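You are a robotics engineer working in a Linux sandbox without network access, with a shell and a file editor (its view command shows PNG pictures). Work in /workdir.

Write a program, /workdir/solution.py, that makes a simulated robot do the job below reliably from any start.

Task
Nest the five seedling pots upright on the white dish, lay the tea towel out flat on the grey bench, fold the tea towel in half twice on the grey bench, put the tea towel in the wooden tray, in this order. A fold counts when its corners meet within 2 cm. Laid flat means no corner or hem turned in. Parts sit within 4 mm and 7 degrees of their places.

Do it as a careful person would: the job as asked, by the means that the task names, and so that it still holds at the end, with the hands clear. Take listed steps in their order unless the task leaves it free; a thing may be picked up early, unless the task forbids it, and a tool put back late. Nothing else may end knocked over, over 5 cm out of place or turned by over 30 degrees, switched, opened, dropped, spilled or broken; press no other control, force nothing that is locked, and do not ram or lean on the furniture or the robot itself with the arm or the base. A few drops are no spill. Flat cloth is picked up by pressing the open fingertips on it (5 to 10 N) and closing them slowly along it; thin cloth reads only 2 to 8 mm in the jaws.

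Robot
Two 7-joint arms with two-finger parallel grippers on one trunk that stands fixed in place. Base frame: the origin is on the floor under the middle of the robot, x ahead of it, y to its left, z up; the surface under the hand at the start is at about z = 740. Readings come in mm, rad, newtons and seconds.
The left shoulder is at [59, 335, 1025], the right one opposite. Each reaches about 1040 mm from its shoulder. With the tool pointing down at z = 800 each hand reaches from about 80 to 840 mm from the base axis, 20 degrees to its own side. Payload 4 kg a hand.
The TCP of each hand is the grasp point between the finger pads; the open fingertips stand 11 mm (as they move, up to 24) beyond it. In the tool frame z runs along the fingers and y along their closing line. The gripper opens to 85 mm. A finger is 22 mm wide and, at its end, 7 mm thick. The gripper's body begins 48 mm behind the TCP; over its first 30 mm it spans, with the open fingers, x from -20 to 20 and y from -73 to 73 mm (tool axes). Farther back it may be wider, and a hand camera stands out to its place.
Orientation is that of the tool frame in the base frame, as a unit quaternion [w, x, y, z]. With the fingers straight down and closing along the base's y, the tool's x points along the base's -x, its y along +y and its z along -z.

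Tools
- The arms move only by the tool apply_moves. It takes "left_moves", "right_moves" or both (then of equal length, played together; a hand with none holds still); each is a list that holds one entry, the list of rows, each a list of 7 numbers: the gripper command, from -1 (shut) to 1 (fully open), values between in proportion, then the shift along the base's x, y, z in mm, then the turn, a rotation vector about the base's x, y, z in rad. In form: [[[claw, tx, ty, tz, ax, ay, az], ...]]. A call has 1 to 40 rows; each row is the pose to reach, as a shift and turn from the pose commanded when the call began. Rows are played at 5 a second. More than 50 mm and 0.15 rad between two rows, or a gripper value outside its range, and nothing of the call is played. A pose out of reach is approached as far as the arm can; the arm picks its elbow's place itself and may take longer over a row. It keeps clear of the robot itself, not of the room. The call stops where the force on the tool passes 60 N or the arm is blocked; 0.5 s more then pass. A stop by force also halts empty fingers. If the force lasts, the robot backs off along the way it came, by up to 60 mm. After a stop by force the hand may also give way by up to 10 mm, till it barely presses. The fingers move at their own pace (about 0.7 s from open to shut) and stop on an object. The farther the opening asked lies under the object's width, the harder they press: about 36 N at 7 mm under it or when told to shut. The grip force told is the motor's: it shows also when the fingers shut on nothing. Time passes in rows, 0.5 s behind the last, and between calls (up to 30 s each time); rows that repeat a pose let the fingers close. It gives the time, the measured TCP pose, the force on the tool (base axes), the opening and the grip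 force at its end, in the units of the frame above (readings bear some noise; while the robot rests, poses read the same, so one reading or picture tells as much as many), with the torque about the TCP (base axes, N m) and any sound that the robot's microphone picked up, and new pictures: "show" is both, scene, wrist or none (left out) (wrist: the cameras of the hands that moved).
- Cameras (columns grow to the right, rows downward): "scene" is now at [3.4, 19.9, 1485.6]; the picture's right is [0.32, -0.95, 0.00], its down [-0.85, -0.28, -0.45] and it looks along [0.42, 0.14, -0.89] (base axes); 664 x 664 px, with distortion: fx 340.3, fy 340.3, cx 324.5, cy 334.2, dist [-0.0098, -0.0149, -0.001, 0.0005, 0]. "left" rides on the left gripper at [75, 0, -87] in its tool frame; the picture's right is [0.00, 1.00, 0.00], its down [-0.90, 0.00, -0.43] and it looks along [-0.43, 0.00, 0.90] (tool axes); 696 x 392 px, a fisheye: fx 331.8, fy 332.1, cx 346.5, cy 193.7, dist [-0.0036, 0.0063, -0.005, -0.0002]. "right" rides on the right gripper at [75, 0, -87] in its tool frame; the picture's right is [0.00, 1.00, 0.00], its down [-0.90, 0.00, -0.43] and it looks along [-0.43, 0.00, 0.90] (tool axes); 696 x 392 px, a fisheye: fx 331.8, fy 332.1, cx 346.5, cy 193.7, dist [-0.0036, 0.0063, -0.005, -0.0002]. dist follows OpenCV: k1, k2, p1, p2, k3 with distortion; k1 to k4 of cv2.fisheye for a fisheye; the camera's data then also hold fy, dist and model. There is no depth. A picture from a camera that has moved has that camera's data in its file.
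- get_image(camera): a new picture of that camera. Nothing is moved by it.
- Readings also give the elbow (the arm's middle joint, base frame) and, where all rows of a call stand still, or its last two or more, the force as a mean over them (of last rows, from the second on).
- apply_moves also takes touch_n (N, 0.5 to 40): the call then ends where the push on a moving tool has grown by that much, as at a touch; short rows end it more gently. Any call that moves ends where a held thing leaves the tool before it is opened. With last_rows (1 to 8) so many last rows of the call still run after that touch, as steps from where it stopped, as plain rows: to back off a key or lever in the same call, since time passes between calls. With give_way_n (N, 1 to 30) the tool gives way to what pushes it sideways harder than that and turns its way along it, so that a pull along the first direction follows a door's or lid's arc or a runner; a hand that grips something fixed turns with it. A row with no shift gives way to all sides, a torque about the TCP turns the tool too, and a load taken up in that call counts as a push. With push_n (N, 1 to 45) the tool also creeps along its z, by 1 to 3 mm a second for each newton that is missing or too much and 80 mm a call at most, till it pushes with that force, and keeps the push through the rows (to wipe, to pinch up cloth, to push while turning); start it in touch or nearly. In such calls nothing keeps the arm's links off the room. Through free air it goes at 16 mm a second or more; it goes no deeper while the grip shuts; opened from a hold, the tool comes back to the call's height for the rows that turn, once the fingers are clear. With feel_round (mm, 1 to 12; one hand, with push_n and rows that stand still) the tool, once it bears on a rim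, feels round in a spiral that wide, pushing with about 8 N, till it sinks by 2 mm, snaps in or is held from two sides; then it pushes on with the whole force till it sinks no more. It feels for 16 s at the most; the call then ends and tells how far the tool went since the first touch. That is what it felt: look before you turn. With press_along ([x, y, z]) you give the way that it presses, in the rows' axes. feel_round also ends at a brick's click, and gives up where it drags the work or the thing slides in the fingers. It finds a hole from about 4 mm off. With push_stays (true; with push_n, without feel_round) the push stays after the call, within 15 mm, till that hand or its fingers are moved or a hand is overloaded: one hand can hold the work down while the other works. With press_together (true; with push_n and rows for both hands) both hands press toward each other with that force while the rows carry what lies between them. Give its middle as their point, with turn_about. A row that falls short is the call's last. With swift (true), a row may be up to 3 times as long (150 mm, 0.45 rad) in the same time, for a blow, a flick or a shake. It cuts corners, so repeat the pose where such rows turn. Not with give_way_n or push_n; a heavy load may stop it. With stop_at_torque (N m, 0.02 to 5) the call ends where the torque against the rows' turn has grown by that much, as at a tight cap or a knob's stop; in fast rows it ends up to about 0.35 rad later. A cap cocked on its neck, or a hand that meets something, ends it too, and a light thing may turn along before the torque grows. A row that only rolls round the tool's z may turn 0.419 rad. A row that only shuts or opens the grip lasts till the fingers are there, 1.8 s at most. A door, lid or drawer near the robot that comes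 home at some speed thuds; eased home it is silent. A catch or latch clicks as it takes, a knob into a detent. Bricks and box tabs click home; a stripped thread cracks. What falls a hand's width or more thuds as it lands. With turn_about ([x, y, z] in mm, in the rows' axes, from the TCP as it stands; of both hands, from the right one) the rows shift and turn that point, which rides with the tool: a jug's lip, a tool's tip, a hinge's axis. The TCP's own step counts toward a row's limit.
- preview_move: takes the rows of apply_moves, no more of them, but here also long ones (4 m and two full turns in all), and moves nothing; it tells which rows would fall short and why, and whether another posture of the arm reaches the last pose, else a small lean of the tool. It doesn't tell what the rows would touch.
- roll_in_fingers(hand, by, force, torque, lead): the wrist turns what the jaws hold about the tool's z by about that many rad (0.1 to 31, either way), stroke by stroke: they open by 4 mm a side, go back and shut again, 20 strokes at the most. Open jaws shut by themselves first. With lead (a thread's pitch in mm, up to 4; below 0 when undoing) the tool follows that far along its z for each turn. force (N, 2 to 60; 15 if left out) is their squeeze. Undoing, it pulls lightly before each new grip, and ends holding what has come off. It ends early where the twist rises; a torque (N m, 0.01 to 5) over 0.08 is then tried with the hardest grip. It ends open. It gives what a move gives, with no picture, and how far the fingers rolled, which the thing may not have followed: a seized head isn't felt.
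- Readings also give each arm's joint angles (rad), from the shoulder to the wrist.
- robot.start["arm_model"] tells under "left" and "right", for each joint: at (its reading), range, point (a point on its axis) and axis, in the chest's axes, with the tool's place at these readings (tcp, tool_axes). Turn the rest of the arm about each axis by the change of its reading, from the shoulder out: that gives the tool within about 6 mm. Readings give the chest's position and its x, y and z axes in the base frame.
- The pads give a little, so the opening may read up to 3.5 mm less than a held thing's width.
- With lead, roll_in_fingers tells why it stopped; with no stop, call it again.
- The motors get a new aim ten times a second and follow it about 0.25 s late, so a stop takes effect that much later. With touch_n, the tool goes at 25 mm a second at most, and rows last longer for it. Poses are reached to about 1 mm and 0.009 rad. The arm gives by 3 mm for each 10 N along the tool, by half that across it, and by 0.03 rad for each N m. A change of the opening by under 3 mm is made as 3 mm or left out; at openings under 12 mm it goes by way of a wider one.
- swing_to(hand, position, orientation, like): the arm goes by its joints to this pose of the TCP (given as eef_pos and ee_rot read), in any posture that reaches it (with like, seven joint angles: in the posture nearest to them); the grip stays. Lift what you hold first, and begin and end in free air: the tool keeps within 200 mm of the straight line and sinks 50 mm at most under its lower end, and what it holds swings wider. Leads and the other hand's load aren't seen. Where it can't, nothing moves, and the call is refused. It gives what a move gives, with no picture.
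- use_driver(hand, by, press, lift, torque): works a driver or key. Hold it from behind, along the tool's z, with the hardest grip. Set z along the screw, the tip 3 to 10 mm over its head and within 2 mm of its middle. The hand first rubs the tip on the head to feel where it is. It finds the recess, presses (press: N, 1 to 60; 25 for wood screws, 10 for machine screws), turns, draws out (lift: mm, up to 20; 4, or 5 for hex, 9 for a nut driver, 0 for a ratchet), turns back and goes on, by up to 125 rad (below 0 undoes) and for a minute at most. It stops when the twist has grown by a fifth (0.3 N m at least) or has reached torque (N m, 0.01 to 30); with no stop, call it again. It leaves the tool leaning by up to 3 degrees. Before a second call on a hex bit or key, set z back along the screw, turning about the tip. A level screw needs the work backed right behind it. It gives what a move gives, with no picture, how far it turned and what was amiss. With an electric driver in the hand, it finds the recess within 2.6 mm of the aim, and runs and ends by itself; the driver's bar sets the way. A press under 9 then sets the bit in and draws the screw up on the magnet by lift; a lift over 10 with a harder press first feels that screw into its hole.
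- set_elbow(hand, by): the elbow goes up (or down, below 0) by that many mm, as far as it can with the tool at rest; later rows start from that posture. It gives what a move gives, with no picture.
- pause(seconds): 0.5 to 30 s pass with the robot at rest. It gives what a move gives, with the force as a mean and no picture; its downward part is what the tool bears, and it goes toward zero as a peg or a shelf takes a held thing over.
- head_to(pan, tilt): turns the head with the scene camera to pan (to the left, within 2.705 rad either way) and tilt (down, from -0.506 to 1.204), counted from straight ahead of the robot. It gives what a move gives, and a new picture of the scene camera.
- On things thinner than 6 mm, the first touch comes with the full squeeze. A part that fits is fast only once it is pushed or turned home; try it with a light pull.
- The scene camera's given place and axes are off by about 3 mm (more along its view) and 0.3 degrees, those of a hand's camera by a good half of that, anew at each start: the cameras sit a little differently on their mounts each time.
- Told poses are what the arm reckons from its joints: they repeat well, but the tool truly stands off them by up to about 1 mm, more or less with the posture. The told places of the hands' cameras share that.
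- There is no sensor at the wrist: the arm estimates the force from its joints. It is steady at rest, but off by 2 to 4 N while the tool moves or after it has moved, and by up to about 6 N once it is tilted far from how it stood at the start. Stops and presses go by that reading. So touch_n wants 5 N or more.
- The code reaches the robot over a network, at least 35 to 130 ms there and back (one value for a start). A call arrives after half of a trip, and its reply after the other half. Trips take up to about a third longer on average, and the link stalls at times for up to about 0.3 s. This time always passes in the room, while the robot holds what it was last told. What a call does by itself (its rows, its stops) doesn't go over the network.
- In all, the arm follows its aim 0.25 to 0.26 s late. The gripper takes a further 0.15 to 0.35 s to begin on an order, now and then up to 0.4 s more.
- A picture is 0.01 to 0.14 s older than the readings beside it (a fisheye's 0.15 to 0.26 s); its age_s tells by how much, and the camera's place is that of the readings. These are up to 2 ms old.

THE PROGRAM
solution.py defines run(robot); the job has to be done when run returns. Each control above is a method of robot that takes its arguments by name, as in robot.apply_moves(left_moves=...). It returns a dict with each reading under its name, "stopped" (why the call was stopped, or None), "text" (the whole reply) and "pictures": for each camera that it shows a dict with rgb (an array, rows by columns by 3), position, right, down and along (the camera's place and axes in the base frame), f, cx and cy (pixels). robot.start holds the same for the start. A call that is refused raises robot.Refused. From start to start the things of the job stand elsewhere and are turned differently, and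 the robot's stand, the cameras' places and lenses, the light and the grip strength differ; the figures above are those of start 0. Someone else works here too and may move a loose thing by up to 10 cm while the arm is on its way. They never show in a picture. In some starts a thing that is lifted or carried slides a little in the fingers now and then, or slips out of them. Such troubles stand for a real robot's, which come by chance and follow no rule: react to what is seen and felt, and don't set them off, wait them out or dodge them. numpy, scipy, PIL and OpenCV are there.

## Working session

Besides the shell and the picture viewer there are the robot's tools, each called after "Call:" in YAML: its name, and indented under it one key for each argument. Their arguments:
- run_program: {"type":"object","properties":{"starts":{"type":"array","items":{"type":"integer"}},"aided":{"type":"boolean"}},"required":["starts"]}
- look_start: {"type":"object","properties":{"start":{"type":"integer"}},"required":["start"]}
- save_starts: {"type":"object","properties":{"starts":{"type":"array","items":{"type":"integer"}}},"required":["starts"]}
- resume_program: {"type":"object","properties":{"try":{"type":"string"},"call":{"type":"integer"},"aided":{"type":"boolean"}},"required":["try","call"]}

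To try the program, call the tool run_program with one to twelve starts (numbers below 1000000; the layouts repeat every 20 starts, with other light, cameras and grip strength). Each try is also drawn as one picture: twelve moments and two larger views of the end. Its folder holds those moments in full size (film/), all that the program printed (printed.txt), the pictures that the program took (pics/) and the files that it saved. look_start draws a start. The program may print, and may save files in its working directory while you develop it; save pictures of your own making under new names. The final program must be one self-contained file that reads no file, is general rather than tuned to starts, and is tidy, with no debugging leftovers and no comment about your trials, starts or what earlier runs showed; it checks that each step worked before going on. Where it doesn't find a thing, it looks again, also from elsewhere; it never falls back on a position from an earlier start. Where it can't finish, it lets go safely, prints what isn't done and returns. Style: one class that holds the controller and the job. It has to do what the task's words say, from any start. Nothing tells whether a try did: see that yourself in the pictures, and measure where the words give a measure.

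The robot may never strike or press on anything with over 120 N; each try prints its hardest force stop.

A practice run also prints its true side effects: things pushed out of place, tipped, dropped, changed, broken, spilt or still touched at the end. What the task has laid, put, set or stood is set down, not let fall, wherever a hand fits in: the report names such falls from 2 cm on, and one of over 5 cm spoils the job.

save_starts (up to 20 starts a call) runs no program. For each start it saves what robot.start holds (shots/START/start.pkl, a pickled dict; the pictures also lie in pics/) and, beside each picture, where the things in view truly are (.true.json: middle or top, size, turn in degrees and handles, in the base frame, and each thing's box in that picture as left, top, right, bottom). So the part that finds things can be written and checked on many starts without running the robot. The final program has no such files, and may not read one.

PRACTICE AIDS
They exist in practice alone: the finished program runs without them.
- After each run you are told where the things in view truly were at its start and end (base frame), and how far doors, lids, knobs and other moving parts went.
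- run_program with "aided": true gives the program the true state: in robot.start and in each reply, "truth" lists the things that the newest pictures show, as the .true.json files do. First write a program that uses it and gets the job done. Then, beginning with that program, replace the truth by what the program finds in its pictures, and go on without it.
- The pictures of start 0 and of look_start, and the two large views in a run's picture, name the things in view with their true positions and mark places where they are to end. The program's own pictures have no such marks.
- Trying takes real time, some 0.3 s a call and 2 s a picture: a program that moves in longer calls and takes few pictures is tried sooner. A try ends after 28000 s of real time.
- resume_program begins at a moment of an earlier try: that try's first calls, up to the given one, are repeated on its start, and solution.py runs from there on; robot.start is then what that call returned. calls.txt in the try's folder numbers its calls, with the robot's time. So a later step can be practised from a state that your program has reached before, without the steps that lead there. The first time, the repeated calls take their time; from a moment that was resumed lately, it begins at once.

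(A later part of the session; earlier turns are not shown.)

Call:
run_program:
  starts: [6,11,12,13,14,15]
  aided: true

```text
start 6: the program ran to its end; ended at 385 s after 236 calls; force stops 0; side effects: none; picture: runs/013_start6/film.png
truly, at the start (base frame, mm): white dish middle [505.0, 479.0, 746.0], turned -76.0 degrees; seedling pot middle [276.0, 593.0, 768.0], turned -97.0 degrees; seedling pot middle [276.0, 488.0, 768.0], turned -93.0 degrees; seedling pot middle [380.0, 594.0, 768.0], turned -93.0 degrees; seedling pot middle [404.0, 513.0, 768.0], turned -90.0 degrees; seedling pot middle [494.0, 600.0, 768.0], turned -94.0 degrees; tea towel middle [448.0, 157.0, 766.0], its own corners [[466.0, 305.0, 741.0], [388.0, 156.0, 743.0], [527.0, 67.0, 741.0], [435.0, 152.0, 816.0]], 20% lying open; grey bench top [580.0, 180.0, 740.0], turned 90.0 degrees; linen tray top [482.0, -148.0, 746.0], turned -79.0 degrees; wooden tray middle [482.0, -148.0, 755.0], turned -79.0 degrees
truly, at the end (base frame, mm): white dish middle [505.0, 479.0, 746.0], turned -76.0 degrees; seedling pot middle [505.0, 480.0, 844.0], turned -98.0 degrees; seedling pot middle [504.0, 480.0, 826.0], turned -93.0 degrees; seedling pot middle [505.0, 479.0, 808.0], turned -93.0 degrees; seedling pot middle [505.0, 479.0, 772.0], turned -91.0 degrees; seedling pot middle [505.0, 480.0, 790.0], turned -93.0 degrees; tea towel middle [385.0, 217.0, 742.0], its own corners [[633.0, 51.0, 741.0], [223.0, 45.0, 746.0], [227.0, 380.0, 743.0], [600.0, 375.0, 741.0]], 90% lying open; grey bench top [580.0, 180.0, 740.0], turned 90.0 degrees; linen tray top [482.0, -148.0, 746.0], turned -79.0 degrees; wooden tray middle [482.0, -148.0, 755.0], turned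 -79.0 degrees; yellow t-shirt middle [808.0, 75.0, 771.0], its own corners (two of the hem, then the upper outer ends) [[729.0, 70.0, 741.0], [801.0, 78.0, 741.0], [857.0, -24.0, 741.0], [753.0, 151.0, 741.0]], the middle of its top edge [892.0, 52.0, 745.0], 21% lying open
Trying a pot again: the pot has moved

    job.work()
    ~~~~~~~~^^
  File "solution.py", line 770, in work
    far_white = self.flatten()
  File "solution.py", line 678, in flatten
    self.spread()
    ~~~~~~~~~~~^^
  File "solution.py", line 945, in spread
    raise Trouble("end of experiment")
<run_path>.Trouble: end of experiment

start 11: the program ran to its end; ended at 340 s after 195 calls; force stops 0; side effects: tea towel is still touched; picture: runs/013_start11/film.png
truly, at the start (base frame, mm): white dish middle [511.0, 464.0, 746.0], turned -113.0 degrees; seedling pot middle [295.0, 610.0, 768.0], turned -65.0 degrees; seedling pot middle [288.0, 516.0, 768.0], turned -103.0 degrees; seedling pot middle [414.0, 623.0, 768.0], turned -96.0 degrees; seedling pot middle [381.0, 491.0, 768.0], turned -104.0 degrees; seedling pot middle [490.0, 595.0, 768.0], turned -90.0 degrees; tea towel middle [448.0, 157.0, 766.0], its own corners [[466.0, 305.0, 741.0], [388.0, 156.0, 743.0], [527.0, 67.0, 741.0], [435.0, 152.0, 816.0]], 20% lying open; grey bench top [580.0, 180.0, 740.0], turned 90.0 degrees; linen tray top [454.0, -158.0, 746.0], turned -114.0 degrees; wooden tray middle [454.0, -158.0, 755.0], turned -114.0 degrees
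truly, at the end (base frame, mm): white dish middle [511.0, 464.0, 746.0], turned -113.0 degrees; seedling pot middle [512.0, 465.0, 844.0], turned -65.0 degrees; seedling pot middle [512.0, 464.0, 826.0], turned -102.0 degrees; seedling pot middle [513.0, 464.0, 808.0], turned -96.0 degrees; seedling pot middle [513.0, 464.0, 790.0], turned -103.0 degrees; seedling pot middle [512.0, 463.0, 772.0], turned -90.0 degrees; tea towel middle [333.0, 226.0, 1085.0], its own corners [[324.0, 68.0, 834.0], [347.0, 59.0, 1256.0], [348.0, 385.0, 1264.0], [343.0, 402.0, 855.0]], 8% lying open; grey bench top [580.0, 180.0, 740.0], turned 90.0 degrees; linen tray top [454.0, -158.0, 746.0], turned -114.0 degrees
vel(ways, **options)
    ~~~~~~~~~~~^^^^^^^^^^^^^^^^^
  File "solution.py", line 323, in travel
    if not self.move(ways, **options):
           ~~~~~~~~~^^^^^^^^^^^^^^^^^
  File "solution.py", line 296, in move
    raise Trouble("a pose is out of reach")
<run_path>.Trouble: a pose is out of reach

start 12: the program ran to its end; ended at 208 s after 138 calls; force stops 0; side effects: tea towel is still touched; picture: runs/013_start12/film.png
truly, at the start (base frame, mm): white dish middle [508.0, 472.0, 746.0], turned -90.0 degrees; seedling pot middle [308.0, 633.0, 768.0], turned -78.0 degrees; seedling pot middle [280.0, 522.0, 768.0], turned -65.0 degrees; seedling pot middle [401.0, 580.0, 768.0], turned -93.0 degrees; seedling pot middle [406.0, 486.0, 768.0], turned -83.0 degrees; seedling pot middle [492.0, 583.0, 768.0], turned -102.0 degrees; tea towel middle [448.0, 157.0, 766.0], its own corners [[466.0, 305.0, 741.0], [388.0, 156.0, 743.0], [527.0, 67.0, 741.0], [435.0, 152.0, 816.0]], 20% lying open; grey bench top [580.0, 180.0, 740.0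], turned 90.0 degrees; linen tray top [489.0, -127.0, 746.0], turned -79.0 degrees; wooden tray middle [489.0, -127.0, 755.0], turned -79.0 degrees; yellow t-shirt middle [808.0, 74.0, 772.0], its own corners (two of the hem, then the upper outer ends) [[729.0, 70.0, 741.0], [801.0, 78.0, 741.0], [857.0, -24.0, 741.0], [753.0, 151.0, 741.0]], the middle of its top edge [892.0, 52.0, 745.0], 20% lying open
truly, at the end (base frame, mm): white dish middle [508.0, 472.0, 746.0], turned -90.0 degrees; seedling pot middle [508.0, 472.0, 844.0], turned -79.0 degrees; seedling pot middle [509.0, 472.0, 826.0], turned -65.0 degrees; seedling pot middle [508.0, 472.0, 808.0], turned -92.0 degrees; seedling pot middle [509.0, 472.0, 772.0], turned -82.0 degrees; seedling pot middle [509.0, 472.0, 790.0], turned -99.0 degrees; tea towel middle [306.0, 234.0, 756.0], its own corners [[432.0, 350.0, 741.0], [269.0, -28.0, 837.0], [379.0, 97.0, 741.0], [229.0, 497.0, 744.0]], 41% lying open; grey bench top [580.0, 180.0, 740.0], turned 90.0 degrees; linen tray top [489.0, -127.0, 746.0], turned -79.0 degrees; wooden tray middle [489.0, -127.0, 755.0], turned -79.0 degrees; yellow t-shirt middle [808.0, 74.0, 772.0], its own corners (two of the hem, then the upper outer ends) [[729.0, 70.0, 741.0], [801.0, 78.0, 741.0], [857.0, -24.0, 741.0], [753.0, 151.0, 741.0]], the middle of its top edge [892.0, 52.0, 745.0], 20% lying open
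Trying a pot again: the pot has moved
n flatten
    self.pinch_peak()
    ~~~~~~~~~~~~~~~^^
  File "solution.py", line 842, in g
    return getattr(Job, name)(self, *a)
           ~~~~~~~~~~~~~~~~~~^^^^^^^^^^
  File "solution.py", line 617, in pinch_peak
    raise Trouble("no corner sticks out")
<run_path>.Trouble: no corner sticks out

start 13: the program ran to its end; ended at 193 s after 108 calls; force stops 0; side effects: none; picture: runs/013_start13/film.png
truly, at the start (base frame, mm): white dish middle [506.0, 463.0, 746.0], turned -71.0 degrees; seedling pot middle [268.0, 621.0, 768.0], turned -99.0 degrees; seedling pot middle [285.0, 520.0, 768.0], turned -97.0 degrees; seedling pot middle [380.0, 618.0, 768.0], turned -111.0 degrees; seedling pot middle [387.0, 501.0, 768.0], turned -69.0 degrees; seedling pot middle [483.0, 596.0, 768.0], turned -84.0 degrees; tea towel middle [448.0, 157.0, 766.0], its own corners [[466.0, 305.0, 741.0], [388.0, 157.0, 743.0], [527.0, 68.0, 741.0], [435.0, 153.0, 816.0]], 20% lying open; grey bench top [580.0, 180.0, 740.0], turned 90.0 degrees; linen tray top [454.0, -137.0, 746.0], turned -74.0 degrees; wooden tray middle [454.0, -137.0, 755.0], turned -74.0 degrees
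truly, at the end (base frame, mm): white dish middle [506.0, 463.0, 746.0], turned -71.0 degrees; seedling pot middle [268.0, 621.0, 768.0], turned -99.0 degrees; seedling pot middle [285.0, 520.0, 768.0], turned -97.0 degrees; seedling pot middle [373.0, 544.0, 764.0], turned -134.0 degrees; seedling pot middle [506.0, 463.0, 772.0], turned -68.0 degrees; seedling pot middle [505.0, 463.0, 790.0], turned -83.0 degrees; tea towel middle [448.0, 157.0, 766.0], its own corners [[466.0, 305.0, 741.0], [388.0, 157.0, 743.0], [527.0, 68.0, 741.0], [435.0, 153.0, 816.0]], 20% lying open; grey bench top [580.0, 180.0, 740.0], turned 90.0 degrees; linen tray top [454.0, -137.0, 746.0], turned -74.0 degrees; wooden tray middle [454.0, -137.0, 755.0], turned -74.0 degrees
Trying a pot again: stopped in row 5 (left hand): the held thing left the tool; the commanded pose is now the measured one
Trying a pot again: the pot does not stand upright
Trying a pot again: the pot has moved
Trying a pot again: the pot does not stand upright
Trying a pot again: the pot does not stand upright
Trying a pot again: the pot does not stand upright
Trying a pot again: the pot does not stand upright
Trying a pot again: the pot does not stand upright
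Trying a pot again: the pot has moved
Trying a pot again: the pot has moved
Trying a pot again: the pot does not stand upright
Trying a pot again: the pot does not stand upright
Trying a pot again: the pot does not stand upright
Trying a pot again: the pot does not stand upright
Trying a pot again: the pot does not stand upright
Trying a pot again: the pot has moved
Trying a pot again: the pot does not stand upright
Trying a pot again: the pot does not stand upright
y())
    ~~~~~~~~~~~~~~^^^^^^^^^^^^^^^
  File "solution.py", line 842, in g
    return getattr(Job, name)(self, *a)
           ~~~~~~~~~~~~~~~~~~^^^^^^^^^^
  File "solution.py", line 448, in nest_pots
    raise Trouble("not all pots could be nested")
<run_path>.Trouble: not all pots could be nested

start 14: the program ran to its end; ended at 317 s after 178 calls; force stops 0; side effects: tea towel is still touched; picture: runs/013_start14/film.png
truly, at the start (base frame, mm): white dish middle [504.0, 430.0, 746.0], turned -94.0 degrees; seedling pot middle [267.0, 541.0, 768.0], turned -120.0 degrees; seedling pot middle [291.0, 450.0, 768.0], turned -83.0 degrees; seedling pot middle [394.0, 567.0, 768.0], turned -93.0 degrees; seedling pot middle [405.0, 480.0, 768.0], turned -63.0 degrees; seedling pot middle [490.0, 545.0, 768.0], turned -90.0 degrees; tea towel middle [448.0, 107.0, 766.0], its own corners [[466.0, 255.0, 741.0], [388.0, 107.0, 743.0], [527.0, 18.0, 741.0], [435.0, 103.0, 816.0]], 20% lying open; grey bench top [580.0, 130.0, 740.0], turned 90.0 degrees; linen tray top [415.0, -196.0, 746.0], turned -116.0 degrees; wooden tray middle [415.0, -196.0, 755.0], turned -116.0 degrees
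truly, at the end (base frame, mm): white dish middle [504.0, 430.0, 746.0], turned -94.0 degrees; seedling pot middle [503.0, 430.0, 844.0], turned -121.0 degrees; seedling pot middle [504.0, 430.0, 826.0], turned -83.0 degrees; seedling pot middle [504.0, 430.0, 808.0], turned -93.0 degrees; seedling pot middle [505.0, 430.0, 772.0], turned -64.0 degrees; seedling pot middle [505.0, 430.0, 790.0], turned -90.0 degrees; tea towel middle [422.0, 178.0, 748.0], its own corners [[217.0, 14.0, 766.0], [657.0, 0.0, 743.0], [670.0, 343.0, 741.0], [223.0, 336.0, 774.0]], 91% lying open; grey bench top [580.0, 130.0, 740.0], turned 90.0 degrees; linen tray top [415.0, -196.0, 746.0], turned -116.0 degrees; wooden tray middle [415.0, -196.0, 755.0], turned -116.0 degrees
File "solution.py", line 516, in carry
    self.travel(ways, **options)
    ~~~~~~~~~~~^^^^^^^^^^^^^^^^^
  File "solution.py", line 324, in travel
    raise Trouble(self.now["stopped"])
<run_path>.Trouble: stopped in row 4 (left hand): the arm was blocked; the commanded pose is now the measured one

start 15: the program ran to its end; ended at 203 s after 136 calls; force stops 0; side effects: tea towel is still touched; picture: runs/013_start15/film.png
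truly, at the start (base frame, mm): white dish middle [509.0, 488.0, 746.0], turned -78.0 degrees; seedling pot middle [255.0, 600.0, 768.0], turned -74.0 degrees; seedling pot middle [280.0, 487.0, 768.0], turned -97.0 degrees; seedling pot middle [369.0, 623.0, 768.0], turned -97.0 degrees; seedling pot middle [392.0, 496.0, 768.0], turned -85.0 degrees; seedling pot middle [481.0, 583.0, 768.0], turned -94.0 degrees; tea towel middle [448.0, 157.0, 766.0], its own corners [[466.0, 305.0, 741.0], [388.0, 156.0, 743.0], [527.0, 67.0, 741.0], [435.0, 152.0, 816.0]], 20% lying open; grey bench top [580.0, 180.0, 740.0], turned 90.0 degrees; linen tray top [487.0, -132.0, 746.0], turned -91.0 degrees; wooden tray middle [487.0, -132.0, 755.0], turned -91.0 degrees
truly, at the end (base frame, mm): white dish middle [509.0, 488.0, 746.0], turned -78.0 degrees; seedling pot middle [509.0, 488.0, 844.0], turned -74.0 degrees; seedling pot middle [510.0, 488.0, 826.0], turned -97.0 degrees; seedling pot middle [510.0, 488.0, 808.0], turned -97.0 degrees; seedling pot middle [511.0, 488.0, 790.0], turned -85.0 degrees; seedling pot middle [511.0, 488.0, 772.0], turned -94.0 degrees; tea towel middle [279.0, 243.0, 756.0], its own corners [[434.0, 366.0, 741.0], [260.0, -32.0, 827.0], [328.0, 97.0, 741.0], [281.0, 522.0, 768.0]], 38% lying open; grey bench top [580.0, 180.0, 740.0], turned 90.0 degrees; linen tray top [487.0, -132.0, 746.0], turned -91.0 degrees; wooden tray middle [487.0, -132.0, 755.0], turned -91.0 degrees; yellow t-shirt middle [808.0, 74.0, 772.0], its own corners (two of the hem, then the upper outer ends) [[729.0, 70.0, 741.0], [801.0, 78.0, 741.0], [857.0, -24.0, 741.0], [753.0, 151.0, 741.0]], the middle of its top edge [892.0, 52.0, 745.0], 20% lying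 open
n flatten
    self.pinch_peak()
    ~~~~~~~~~~~~~~~^^
  File "solution.py", line 842, in g
    return getattr(Job, name)(self, *a)
           ~~~~~~~~~~~~~~~~~~^^^^^^^^^^
  File "solution.py", line 617, in pinch_peak
    raise Trouble("no corner sticks out")
<run_path>.Trouble: no corner sticks out
```

```bash
cd /workdir && ls && ls dev runs && wc -l dev/*.py && cat dev/main.py
```

```text
dev
pics
runs
shots
solution.py
start0
viz
dev:
base.py
build.py
col.py
dry.py
e1.py
e2.py
e3.py
e4.py
e5.py
e6.py
e7.py
e8.py
geo.py
lanes.py
main.py
main_v1.py
meas.py
sheet.py
short.py
space.py
t_diff.py
t_dish.py
t_grad.py
t_held.py
t_ik.py
t_pots.py
t_tip.py
t_tip2.py
wrap.py
x1.py
x2.py

runs:
002_start0
003_start0
004_start0
005_start0
005_start9
006_start9
007_start0
008_start0
009_start0
010_start0
010_start10
010_start18
010_start2
010_start3
010_start4
010_start5
010_start7
011_start0
011_start1
011_start2
011_start3
011_start4
011_start5
012_start11
012_start13
012_start15
012_start16
012_start6
012_start8
013_start11
013_start12
013_start13
013_start14
013_start15
013_start6
   150 dev/base.py
    12 dev/build.py
    31 dev/col.py
    70 dev/dry.py
    46 dev/e1.py
    25 dev/e2.py
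    20 dev/e3.py
    31 dev/e4.py
    40 dev/e5.py
    41 dev/e6.py
    36 dev/e7.py
   130 dev/e8.py
    61 dev/geo.py
    11 dev/lanes.py
   777 dev/main.py
   703 dev/main_v1.py
    16 dev/meas.py
    20 dev/sheet.py
     6 dev/short.py
    27 dev/space.py
    16 dev/t_diff.py
    17 dev/t_dish.py
    14 dev/t_grad.py
    21 dev/t_held.py
    14 dev/t_ik.py
    19 dev/t_pots.py
    30 dev/t_tip.py
    15 dev/t_tip2.py
   120 dev/wrap.py
    28 dev/x1.py
    71 dev/x2.py
  2618 total
"""Nest the seedling pots on the dish, lay the tea towel flat, fold it twice and put it in the tray.

Places and directions in a plane are complex numbers, x + iy in the base frame. A hand's pose is the
place and height of its shut fingertips, the bearing of its camera, its lean and its opening.
"""
import cv2
import numpy as np
from scipy import ndimage, optimize
from scipy.spatial.transform import Rotation

HANDS = ("left", "right")
OTHER = {"left": "right", "right": "left"}
SIDE = {"left": 1, "right": -1}
INWARD = {"left": -np.pi / 2, "right": np.pi / 2}
SHOULDER = {"left": 59 + 335j, "right": 59 - 335j}
SHOULDER_Z = 1025.0
TIP = 24.0
WRIST = 334.0
BENCH = 740.0

POT_RADIUS, POT_HEIGHT, POT_PITCH, POTS = 29.0, 56.0, 18.0, 5
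DISH_RADIUS, DISH_HEIGHT, DISH_FLOOR = 37.0, 12.0, 4.0
LENGTH, WIDTH = 492.0, 340.0
STRIPES, PERIOD, BAND = 10, 49.2, 13.0


class Trouble(Exception):
    """A step did not work."""


def pose(at=np.nan, z=np.nan, yaw=np.nan, lean=np.nan, gap=np.nan):
    """A way point; what is left out stays as it is."""
    return np.array([at, z, yaw, lean, gap], complex)


def heading(angle):
    return np.exp(1j * angle)


def unit(vector):
    return vector / max(abs(vector), 1e-9)


def tilt(lean):
    return Rotation.from_rotvec([lean.imag, -lean.real, 0])


def tool_frame(way):
    """The TCP and the rotation of a pose."""
    turn = tilt(way[3]) * Rotation.from_euler("xz", [np.pi, way[2].real])
    return np.array([way[0].real, way[0].imag, way[1].real]) - turn.apply([0, 0, TIP]), turn


def level(z):
    """The map from places to points of a level plane."""
    return lambda at: np.stack([at.real, at.imag, np.full(np.shape(at), float(z))], -1)


def upright(foot, along):
    """The map from (length + i height) to points of an upright plane."""
    return lambda at: np.stack([foot.real + along.real * at.real, foot.imag + along.imag * at.real, at.imag], -1)


def grid(u0, u1, v0, v1, step):
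    return np.arange(u0, u1 + 0.01, step)[:, None] + 1j * np.arange(v0, v1 + 0.01, step)


def project(pic, points):
    rel = points - pic["position"]
    x, y, z = rel @ pic["right"], rel @ pic["down"], rel @ pic["along"]
    k = pic["dist"]
    if pic["model"] == "fisheye":
        r = np.hypot(x, y) + 1e-9
        t = np.arctan2(r, z)
        scale = t * np.polyval([k[3], k[2], k[1], k[0], 1], t * t) / r
        u, v = x * scale, y * scale
    else:
        a, b = x / np.maximum(z, 1e-3), y / np.maximum(z, 1e-3)
        r2 = np.minimum(a * a + b * b, 2.5)
        scale = np.polyval([k[4], k[1], k[0], 1], r2)
        u = a * scale + 2 * k[2] * a * b + k[3] * (r2 + 2 * a * a)
        v = b * scale + k[2] * (r2 + 2 * b * b) + 2 * k[3] * a * b
    return np.clip(pic["f"] * u + pic["cx"], -9, 9999), np.clip(pic["fy"] * v + pic["cy"], -9, 9999)


def sample(pic, layer, points):
    """A layer of the picture at a 2-D array of points; NaN where they are out of view."""
    u, v = project(pic, points)
    return cv2.remap(pic[layer], u.astype(np.float32), v.astype(np.float32), cv2.INTER_LINEAR, borderValue=np.nan)


def with_layers(pic):
    """Adds colour layers that are measured against the bench, so light and colour cast drop out."""
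    pic = dict(pic, colour=cv2.GaussianBlur(np.asarray(pic["rgb"], np.float32), (0, 0), 0.6) + 4)
    seen = sample(pic, "colour", level(BENCH)(grid(220, 900, -400, 750, 12))).reshape(-1, 3)
    seen = seen[np.all(seen > 0, axis=1)]
    if len(seen) < 50:
        seen = pic["colour"].reshape(-1, 3)
    white = np.median(seen[seen.min(1) >= np.median(seen.min(1))], 0)
    red, green, blue = np.moveaxis(pic["colour"] / white, 2, 0).astype(np.float32)
    dark = np.maximum(red, blue) < 0.22
    pic["light"] = np.log((red + green + blue) / 3)
    pic["red"] = np.log(red / green)
    pic["yellow"] = np.log(green / blue)
    pic["blue"] = np.where(dark, np.nan, np.clip((1 - red / blue) / 0.55, 0, 1)).astype(np.float32)
    return pic


def camera_place(pic):
    return complex(*pic["position"][:2])


def fit_rim(pic, layer, guess, z, radius, spread):
    """Fits a circle to where a layer falls off, on the side away from the camera.

    Gives its centre, the height at which it has the known radius, and the share of it that fits.
    """
    centre, size = guess, radius
    for reach in (8, 4):
        rays = unit(centre - camera_place(pic)) * heading(np.linspace(-spread, spread, 60))
        steps = size + np.arange(-reach, reach, 0.25)
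        values = sample(pic, layer, level(z)(centre + rays[:, None] * steps))
        if layer == "red":
            values = np.minimum(values, 0.55)
        fall = -ndimage.gaussian_filter1d(np.nan_to_num(values, nan=9), 3, axis=1, order=1)
        edge = centre + rays * steps[fall.argmax(1)]
        fit = optimize.least_squares(lambda p: abs(edge - p[0] - 1j * p[1]) - p[2],
                                     [centre.real, centre.imag, size], loss="cauchy", f_scale=0.5)
        centre, size = complex(*fit.x[:2]), fit.x[2]
    scale = radius / size
    good = (abs(fit.fun) < 1.0) & (fall.max(1) > 0.003)
    return (camera_place(pic) + (centre - camera_place(pic)) * scale,
            pic["position"][2] + (z - pic["position"][2]) * scale, good.mean())


def ring(inner, outer, step):
    half = step * np.ceil(outer / step)
    r = abs(grid(-half, half, -half, half, step))
    mask = ((r >= inner) & (r <= outer)).astype(np.float32)
    return mask / mask.sum()


def find_pots(pic, z):
    """Places of the pot rims that show at a height."""
    cells = grid(170, 900, -450, 900, 2.0)
    clay = (sample(pic, "red", level(z)(cells)) > 0.45).astype(np.float32)
    inside = cv2.filter2D(clay, -1, ring(0, POT_RADIUS - 2, 2.0))
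    score = inside - 0.6 * cv2.filter2D(clay, -1, ring(POT_RADIUS + 1, POT_RADIUS + 7, 2.0))
    pots = []
    while score.max() > 0.55:
        pots.append(cells.flat[score.argmax()])
        score[abs(cells - pots[-1]) < 1.8 * POT_RADIUS] = 0
    return pots


def find_dish(pic, around, reach):
    """The best match for a colourless disc that is lighter than its surround all the way round."""
    cells = around + grid(-reach - 45, reach + 45, -reach - 45, reach + 45, 1.5)
    points = level(BENCH + DISH_HEIGHT)(cells)
    light = sample(pic, "light", points)
    plain = (abs(sample(pic, "red", points)) < 0.15) & (light > -0.8)
    light = cv2.GaussianBlur(np.where(plain, light, np.nan), (0, 0), 0.8)
    steps = []
    for ray in heading(np.arange(24) * np.pi / 12):
        inner, outer = (ray * r / 1.5 for r in (DISH_RADIUS - 3, DISH_RADIUS + 3))
        steps.append(np.roll(light, (-round(inner.real), -round(inner.imag)), (0, 1))
                     - np.roll(light, (-round(outer.real), -round(outer.imag)), (0, 1)))
    score = np.clip(np.nan_to_num(steps), -0.1, 0.06).mean(0) / 0.06
    score[cv2.filter2D(plain.astype(np.float32), -1, ring(0, DISH_RADIUS - 4, 1.5)) < 0.9] = 0
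    score[abs(cells - around) > reach] = 0
    return cells.flat[score.argmax()], score.max()


def stripe_depth(at, count, width):
    """How far inside the stripes a place is; the first stripe runs from 0 to i * width."""
    nearest = np.clip(np.round(at.real / PERIOD), 0, count - 1) * PERIOD
    return np.minimum(BAND / 2 - abs(at.real - nearest), abs(width) / 2 - abs(at.imag - width / 2))


def find_stripes(pic, plane, count, width, window, guess, reach, angles):
    """Fits the part of the stripe pattern inside a window.

    Gives the end of the first stripe, the direction across the stripes, and how well they fit (0 to 1).
    """
    step = 3.0
    cells = grid(*window, step)
    middle = cells.mean()
    pattern = np.clip(stripe_depth(cells, count, width) / 2, -1, 1).astype(np.float32)
    reach = step * round(reach / step)
    wide = grid(window[0] - reach, window[1] + reach, window[2] - reach, window[3] + reach, step)
    best = (-np.inf,)
    for angle in angles:
        blue = np.nan_to_num(sample(pic, "blue", plane(guess + heading(angle) * (wide - middle))))
        _, score, _, (j, i) = cv2.minMaxLoc(cv2.matchTemplate(blue, pattern, cv2.TM_CCORR))
        if score > best[0]:
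            best = score, guess + heading(angle) * (wide[i, j] - cells[0, 0]), angle
    cells = grid(*window, 1.5)
    depth = stripe_depth(cells, count, width)
    pattern = np.clip(depth / 2, -1, 1)
    arm = abs(cells[0, 0] - middle)

    def seen(p):
        return np.nan_to_num(sample(pic, "blue", plane(complex(p[0], p[1]) + heading(p[2] / arm) * (cells - middle))))

    start = np.array([best[1].real, best[1].imag, best[2] * arm])
    fit = optimize.minimize(lambda p: -(seen(p) * pattern).mean(), start, method="Nelder-Mead",
                            options=dict(initial_simplex=start + np.vstack([np.zeros(3), 3 * np.eye(3)]), xatol=0.2))
    blue = seen(fit.x) > 0.5
    quality = blue[depth > 2.5].mean() - blue[depth < -3].sum() / (depth > 0).sum()
    axis = heading(fit.x[2] / arm)
    return complex(*fit.x[:2]) - axis * middle, axis, quality


def hanging_outline(before, after, plane, cells):
    """For each column of an upright plane, how far down the cloth has come between two pictures."""
    points = plane(cells)
    old, new = (np.sqrt(np.exp(sample(pic, "light", points))) * 2 for pic in (before, after))
    plain = [(sample(pic, "red", points) < 0.2) & (sample(pic, "yellow", points) < 0.35) for pic in (before, after)]
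    blue = sample(after, "blue", points) > 0.5
    change = new - old * np.nanmedian(new / old)
    sharp, busy = (np.nan_to_num(ndimage.gaussian_gradient_magnitude(layer, 1.2)) for layer in (change, old))
    sharp = (sharp > max(0.008, 3.5 * np.median(sharp)) + 0.2 * busy) & ndimage.binary_erosion(plain[1], iterations=4)
    cloth = ndimage.binary_opening(sharp | plain[1] & (abs(change) > 0.2) | blue, np.ones((2, 2)))
    labels, _ = ndimage.label(ndimage.binary_dilation(cloth, iterations=2))
    joined = np.bincount(labels.ravel(), (blue | cloth & (cells.imag > cells.imag.max() - 45)).ravel()) > 30
    return np.where(joined[labels] & cloth, cells.imag + 3, np.inf).min(1)


def lowest_tip(outlines, heights, eye, plane, cells):
    """The lowest tip of a cloth that was seen at three heights, or None; a nearer tip seems to sink faster."""
    across, last = cells.real[:, 0], outlines[-1]
    tips = []
    for k in np.flatnonzero((last == ndimage.minimum_filter1d(last, 31)) & (last < last.min() + 40)):
        column = across[(abs(across - across[k]) < 15) & (last < last[k] + 3)].mean()
        seen = np.array([outline[abs(across - column) < 9].min() for outline in outlines])
        if np.isfinite(seen).all() and abs(seen[0] + seen[2] - 2 * seen[1]) < 7:
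            depth = (heights[0] - heights[2]) / max(seen[0] - seen[2], 1)
            if 0.45 < depth < 1.6:
                tips.append(eye + depth * (plane(np.array(column + 1j * seen[2])) - eye))
    return min(tips, key=lambda tip: tip[2], default=None)


class Job:
    def __init__(self, robot):
        self.robot = robot
        self.now = robot.start
        self.yaw = {hand: np.pi for hand in HANDS}
        self.gap = {hand: 85.0 for hand in HANDS}
        self.nested = 0
        self.skew = 0

    # Moving and looking

    def state(self, hand):
        w, x, y, z = self.now[hand + "_ee_rot"]
        turn = Rotation.from_quat([x, y, z, w])
        axis = turn.apply([0, 0, 1])
        tip = np.array(self.now[hand + "_eef_pos"]) + TIP * axis
        lean = unit(complex(*axis[:2])) * np.arccos(np.clip(-axis[2], -1, 1))
        side = complex(*(tilt(lean).inv() * turn).apply([1, 0, 0])[:2])
        self.yaw[hand] += np.angle(side / heading(self.yaw[hand]))
        return pose(complex(*tip[:2]), tip[2], self.yaw[hand], lean, self.gap[hand])

    def place(self, hand):
        return self.state(hand)[0]

    def height(self, hand):
        return self.state(hand)[1].real

    def opening(self, hand):
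        return self.now[hand + "_finger_gap"]

    def move(self, ways, step=44.0, hold=0, **options):
        """Takes the hands together through their way points; False where the robot stopped early."""
        goals, legs = {hand: self.state(hand) for hand in ways}, []
        for k in range(max(map(len, ways.values()))):
            points = {hand: way[min(k, len(way) - 1)] for hand, way in ways.items()}
            goals = {hand: np.where(np.isnan(points[hand]), goals[hand], points[hand]) for hand in ways}
            legs.append(goals)
        while legs:
            rows = [{hand: self.state(hand) for hand in ways}]
            while legs and len(rows) <= 34:
                here, there = rows[-1], legs[0]
                change = [abs(there[hand] - here[hand]) for hand in ways]
                count = int(np.ceil(max(max(np.hypot(c[0], c[1]) / step, (c[2] + c[3]) / 0.14, 1) for c in change)))
                fits = min(count, 35 - len(rows))
                rows += [{hand: here[hand] + (there[hand] - here[hand]) * (k + 1) / count for hand in ways}
                         for k in range(fits)]
                if fits == count:
                    legs.pop(0)
            if not self.play(rows + ([] if legs else rows[-1:] * hold), options):
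                return False
            if legs and self.miss(rows[-1]) > 40:
                raise Trouble("a pose is out of reach")
        if not options and self.miss(goals) > 25:
            raise Trouble("a pose is out of reach")
        return True

    def play(self, rows, options):
        moves = {}
        for hand in rows[0]:
            start, facing = tool_frame(rows[0][hand])
            lines = []
            for row in rows[1:]:
                tcp, turn = tool_frame(row[hand])
                claw = np.clip(row[hand][4].real / 42.5 - 1, -1, 1)
< truncated lines 416-600 >
...sted += 1

    # Holding cloth

    def press(self, spots, gap, push=9.0, layers=1):
        """Presses the fingertips on the cloth; spots holds a place, a yaw and a lean for each hand."""
        touch = np.interp(gap, [0, 30, 45, 60, 85], [1.5, 1, -0.5, -3.7, -12]) + BENCH + 2.5 * layers
        self.travel({hand: [self.over(hand, at, touch + z, yaw, gap, lean) for z in (45, 5)]
                     for hand, (at, yaw, lean) in spots.items()})
        self.bear_down(spots, push)

    def bear_down(self, hands, push):
        for _ in range(4):
            self.move({hand: [pose()] for hand in hands}, hold=2, push_n=push)
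            if all(self.now[hand + "_contact_force"][2] > push - 3 for hand in hands):
                return

    def pinch(self, spots, gap, push=9.0, **options):
        self.press(spots, gap, push, **options)
        self.move({hand: [pose(gap=0)] for hand in spots}, push_n=push)

    def holds(self, hand):
        return self.opening(hand) > 0.5

    def carry(self, ways, **options):
        self.travel(ways, **options)
        if not all(map(self.holds, ways)):
            raise Trouble("the towel slipped out")

    def pair(self, middle, half, z, lean=0):
        """Poses of both hands side by side, their cameras toward each other."""
        return [self.reaching(hand, middle + 1j * SIDE[hand] * half, z, INWARD[hand], lean) for hand in HANDS]

    def carry_pairs(self, pairs, **options):
        self.carry(dict(zip(HANDS, zip(*pairs))), **options)

    # Laying the towel flat

    def grab_heap(self, hand):
        cells = grid(self.edge, 760, -450, 700, 3.0)
        spots = cells[sample(self.look("scene"), "blue", level(BENCH + 20)(cells)) > 0.5]
        at = spots[abs(spots - spots.mean()).argmin()]
        yaw = INWARD[hand] / 2
        self.travel({hand: [self.over(hand, at, 950, yaw, 60), self.over(hand, at, 830, yaw)]})
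        self.go(hand, pose(z=BENCH - 8), step=5, touch_n=5)
        self.move({hand: [pose(gap=0)]}, push_n=7)
        self.carry({hand: [pose(z=950), pose(z=1150, lean=0.7 * unit(at - SHOULDER[hand]))]}, step=35)

    def find_tip(self, holder, foot, facing):
        """Lowers the hanging towel in steps before the other hand's camera, till its lowest tip is located."""
        taker, high = OTHER[holder], heading(-0.96 * SIDE[holder])
        self.carry({holder: [pose(foot, 1620, np.angle(high), 1.5 * high)]}, step=35)
        self.travel({taker: [pose(foot - 170 * facing, 935, np.angle(facing), 1.58 * facing, 85)]}, hold=8)
        pic = self.look(taker)
        plane, cells = upright(foot, 1j * facing), grid(-180, 180, 850, 1050, 1.5)
        outlines, heights = [], []
        for z in range(1580, 1000, -40):
            self.carry({holder: [pose(foot, z)]}, step=20, hold=2)
            before, pic = pic, self.look(taker)
            outlines.append(hanging_outline(before, pic, plane, cells))
            heights.append(self.height(holder))
            tip = lowest_tip(outlines[-3:], heights[-3:], pic["position"], plane, cells) if len(heights) > 2 else None
            if tip is not None:
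                return complex(*tip[:2]), tip[2]
            if outlines[-1].min() < 865:
                break
        return None

    def take_lowest(self, holder):
        """Hangs the towel from one hand and takes its lowest corner with the other; gives the length between."""
        taker, foot = OTHER[holder], 480 + 0j
        for bearing in (1.3, 1.0, 1.55, 1.2):
            facing = heading(-bearing * SIDE[taker])
            tip = self.find_tip(holder, foot, facing)
            if tip is None:
                continue
            at, z = tip[0], tip[1] + 17
            self.travel({taker: [pose(at - 90 * facing, z), pose(at + 20 * facing, z)]}, step=30)
            self.look(taker)
            self.go(taker, pose(gap=0))
            self.look(taker)
            if self.holds(taker):
                self.go(holder, pose(z=min(self.height(holder) + 110, 1620)), step=5, touch_n=5)
                length = np.hypot(abs(self.place(holder) - self.place(taker)), self.height(holder) - self.height(taker))
                self.carry({holder: [pose(z=self.height(holder) - 15)], taker: [pose()]})
                return length
            self.travel({taker: [pose(at - 120 * facing, gap=85)]})
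        raise Trouble("the towel's lowest corner could not be taken")

    def hand_over(self, holder, length):
        """Brings the lower hand over the upper one, which then lets go."""
        taker, foot, side = OTHER[holder], 480 + 0j, 1j * SIDE[holder]
        low = self.height(taker)
        inward = heading(-1.3 * SIDE[holder])
        self.carry({holder: [pose(foot + 100 * side, low + 0.8 * length), pose(z=1080, yaw=np.angle(inward), lean=0.9 * inward)],
                    taker: [pose(foot - 60 * side, low + 0.1 * length), pose(z=1080 + 0.5 * length)]}, step=35)
        self.go(holder, pose(gap=85))
        self.travel({holder: [pose(foot + 240 * side, 1090)]})

    def lay_diagonal(self, length):
        """Lays the towel down from two opposite corners, so that the other two stick out; the left hand lets go."""
        half = length / 2 - 12
        y = 1j * (self.dish.imag + 5 - half)

        def both(x, z, left, right):
            return [self.reaching("left", x + y + 1j * half, z, -1.1, -1j * left),
                    self.reaching("right", x + y - 1j * half, z, np.pi / 2, 1j * right)]

        self.carry_pairs([both(540, 1130, 0.2, 0.4)], step=35, hold=2)
        self.look("scene")
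        self.carry_pairs([both(590, 1090, 0.2, 0.4), both(460, 1000, 0.2, 0.3), both(350, 900, 0.3, 0.2),
                          both(260, 800, 0.35, 0)], step=28)
        self.go("left", pose(z=780))
        self.go("left", pose(gap=60))
        self.travel({"left": [pose(self.place("left") + 50j, 850), pose(z=930)]})

    def pinch_peak(self):
        """The left hand pinches the corner that shares a hem with the right hand's."""
        axis = heading(2.18)
        guess = self.place("right") - 1j * axis * 250
        yaw = np.angle(1j * axis)
        self.travel({"left": [self.over("left", guess + 10, 950, yaw, 85)]}, hold=1)
        pic = self.look("left")
        end, axis, quality = find_stripes(pic, level(BENCH + 2), 2, WIDTH, (-51, 60, -30, 60), guess, 130,
                                          2.18 + np.arange(-8, 9) * 0.1)
        if quality < 0.6:
            raise Trouble("no corner sticks out")
        hem = end - axis * (PERIOD - BAND / 2 if self.white_end(pic, end, axis) else BAND / 2)
        self.pinch({"left": (hem + axis * (36 + 16j), yaw + np.angle(1j * axis / heading(yaw)), 0)}, 54)
        self.look("left")
        if not self.holds("left"):
            raise Trouble("the corner was missed")

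    def lane(self):
        centre, axis, length, width = self.tray
        tray = centre.imag + abs(axis.imag) * length / 2 + abs(axis.real) * width / 2
        return 1j * ((tray + self.dish.imag - DISH_RADIUS) / 2 - 5)

    def hang(self):
        """Lifts the towel by two corners of a hem and draws that hem straight; gives half the hands' distance."""
        y = self.lane()
        self.carry({hand: [pose(z=self.height(hand) + 90)] for hand in HANDS}, step=30)
        self.carry_pairs([self.pair(450 + y - 20j, 125, 1030, 0.1), self.pair(540 + y, 125, 1290, 1.0)], step=35)
        wide = self.pair(540 + y, 175, 1290, 1.0)
        self.move({hand: [end] for hand, end in zip(HANDS, wide)}, step=5, touch_n=5)
        return abs(self.place("left") - self.place("right")) / 2 - 5

    def spread(self):
        pass

    def slide_flat(self):
        """Draws the far hem back with the fingertips, till the near one has come up over the edge."""
        y = self.lane()
        guess = self.edge + 370 + y
        self.travel({hand: [self.over(hand, guess + 130j * SIDE[hand], 900, INWARD[hand], 85)] for hand in HANDS})
        ends = {}
        for hand in HANDS:
            pic = self.look(hand)
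            window = (-51, 110, -30, 90) if hand == "left" else (-51, 110, -90, 30)
            end, axis, quality = find_stripes(pic, level(BENCH + 2), 3, SIDE[hand] * WIDTH, window,
                                              guess + 140j * SIDE[hand], 120, np.pi + np.arange(-6, 7) * 0.07)
            if quality < 0.6:
                raise Trouble("a far corner does not show")
            white = self.white_end(pic, end, axis)
            ends[hand] = end - axis * (PERIOD - BAND / 2 if white else BAND / 2) + axis * (16 + 26j * SIDE[hand])
        self.press({hand: (ends[hand], INWARD[hand], 0) for hand in HANDS}, 0, push=6)
        half = abs(ends["left"] - ends["right"]) / 2 + 1
        far = self.edge + 25 + LENGTH - 16
        ways = {}
        for hand in HANDS:
            goal = far + y + 1j * SIDE[hand] * half
            ways[hand] = [pose(goal, lean=self.lean_for(hand, goal, BENCH, heading(INWARD[hand])))]
        self.move(ways, step=10, push_n=6)
        self.travel({hand: [pose(z=800)] for hand in HANDS}, step=20)
        return white

    def flatten(self):
        self.grab_heap("left")
        holder = "left"
        for turn in range(5):
            length = self.take_lowest(holder)
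            if turn and length > 510 - 10 * turn or turn == 4:
                break
            self.hand_over(holder, length)
            holder = OTHER[holder]
        self.lay_diagonal(length)
        self.pinch_peak()
        self.spread()
        return self.slide_flat()

    # Folding

    def fold_once(self, far_white):
        y = self.lane()
        middle = self.edge + 25 + LENGTH / 2 + y
        self.travel({hand: [pose(z=900), self.over(hand, middle + 140j * SIDE[hand], 960, INWARD[hand], 85)] for hand in HANDS})
        self.look("scene")
        spots = {}
        for hand in HANDS:
            pic = self.look(hand)
            window = (-30, 475, -30, 90) if hand == "left" else (-30, 475, -90, 30)
            end, axis, quality = find_stripes(pic, level(BENCH + 2), STRIPES, SIDE[hand] * WIDTH, window,
                                              middle + 140j * SIDE[hand], 60, np.pi + np.arange(-6, 7) * 0.03)
            if quality < 0.6:
                raise Trouble("the towel is not flat")
            along = LENGTH / 2 - (PERIOD - BAND / 2 if far_white else BAND / 2)
            spots[hand] = end + axis * (along + 22j * SIDE[hand]), INWARD[hand] + np.angle(-axis), 0.28j * (hand == "left")
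        self.pinch(spots, 50)
        half = abs(spots["left"][0] - spots["right"][0]) / 2
        y = 1j * (spots["left"][0] + spots["right"][0]).imag / 2
        self.carry({hand: [pose(z=BENCH + 100)] for hand in HANDS}, step=20)
        self.carry_pairs([self.pair(middle.real + y, half, 1010), self.pair(590 + y, half, 1005, 0.2)], step=25, hold=3)
        self.look("scene")
        self.carry_pairs([self.pair(x + y, half, z, lean) for x, z, lean in
                          [(560, 985, 0.15), (460, 930, 0), (300, 770, -0.1), (275, 750, -0.2)]], step=20)
        self.move({hand: [pose(gap=40)] for hand in HANDS})
        self.travel({hand: [pose(self.place(hand) - 10, 790), pose(z=850)] for hand in HANDS}, step=25)
        return 275 + LENGTH / 4 - 12 + y

    def in_line(self, middle, half, z, axis):
        """Poses of both hands on a crease that points away from the robot, the left hand farther off."""
        return [self.reaching(hand, middle + axis * SIDE[hand] * half, z, np.angle(axis), -0.1 * axis * SIDE[hand])
                for hand in HANDS]

    def pinch_line(self, middle, half, axis, gap, push, layers, lean=0):
        self.travel({"left": [pose(middle + axis * (half + 20), 850, np.angle(axis), -0.1 * axis)]})
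        self.travel({"right": [pose(middle - axis * (half + 100j), 900, np.angle(axis), 0.1 * axis),
                               pose(middle - axis * half, 850)]})
        self.pinch({hand: (middle + axis * SIDE[hand] * half, np.angle(axis), lean - 0.1 * axis * SIDE[hand])
                    for hand in HANDS}, gap, push, layers=layers)
        self.look("right")
        self.look("left")

    def view_fold(self, middle):
        self.travel({"right": [self.rise("right", 860), pose(330 + 1j * middle.imag - 330j, 920, 0, 0)]})
        self.travel({"left": [self.rise("left", 900), pose(middle + 10, 1010, 0, 0, 85)]})
        self.look("scene")
        return self.look("left")

    def fold_again(self, middle):
        pic = self.view_fold(middle)
        end, axis, quality = find_stripes(pic, level(BENCH + 4), 5, WIDTH, (-20, 217, -30, 370), middle, 80, np.arange(-6, 7) * 0.03)
        centre = end + axis * (2 * PERIOD + 1j * WIDTH / 2)
        centre += axis * self.fold_shift(centre, axis)
        half = 97
        self.pinch_line(centre, half, axis, self.GAP2, self.PUSH2, 2)
        self.carry({hand: [pose(z=BENCH + 70)] for hand in HANDS}, step=15)
        self.carry_pairs([self.in_line(centre, half, 935, axis), self.in_line(centre - 195j * axis, half, 930, axis)], step=20, hold=3)
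        self.look("scene")
        self.carry_pairs([self.in_line(centre + 1j * axis * v, half, z, axis) for v, z in
                          [(-180, 912), (-100, 865), (-10, 775), (10, 754)]], step=16)
        self.move({hand: [pose(gap=40)] for hand in HANDS})
        self.travel({hand: [pose(self.place(hand) + 10j * axis, 790), pose(z=850)] for hand in HANDS}, step=25)
        return centre - 65j * axis, axis

    def stow(self, middle, axis):
        pic = self.view_fold(middle)
        end, axis, quality = find_stripes(pic, level(BENCH + 8), 5, -WIDTH / 2, (-20, 217, -200, 30), middle, 60, np.angle(axis) + np.arange(-6, 7) * 0.03)
        crease = end + axis * 2 * PERIOD
        crease += axis * self.fold_shift(crease, axis)
        half = 95
        grip = crease - 1j * axis * self.INSET
        self.pinch_line(grip, half, axis, self.GAP3, self.PUSH3, 4, 1j * axis * self.TILT3)
        self.carry_pairs([self.in_line(grip - 15j * axis, half, 800, axis), self.in_line(grip - 80j * axis, half, 900, axis),
                          self.in_line(grip - 80j * axis, half, 965, axis)], step=18)
        centre, axis, length, width = self.tray
        self.carry_pairs([self.in_line(centre - 1j * axis * 125, half, 950, axis)], step=25, hold=3)
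        self.look("scene")
        self.carry_pairs([self.in_line(centre + 1j * axis * (v - self.INSET / 2), half, z, axis) for v, z in
                          [(-100, 930), (-15, 875), (70, 785), (85, 762)]], step=16)
        self.move({hand: [pose(gap=36)] for hand in HANDS})
        self.travel({hand: [pose(self.place(hand) + 5j * axis, 800), pose(z=900)] for hand in HANDS}, step=25)
        self.look("right")
        self.park("left")

    def work(self):
        self.park(*HANDS)
        self.nest_pots(self.survey())
        self.park("left")
        far_white = self.flatten()
        self.stow(*self.fold_again(self.fold_once(far_white)))
        self.park(*HANDS)
        self.look("scene")


def run(robot):
    Job(robot).work()
```

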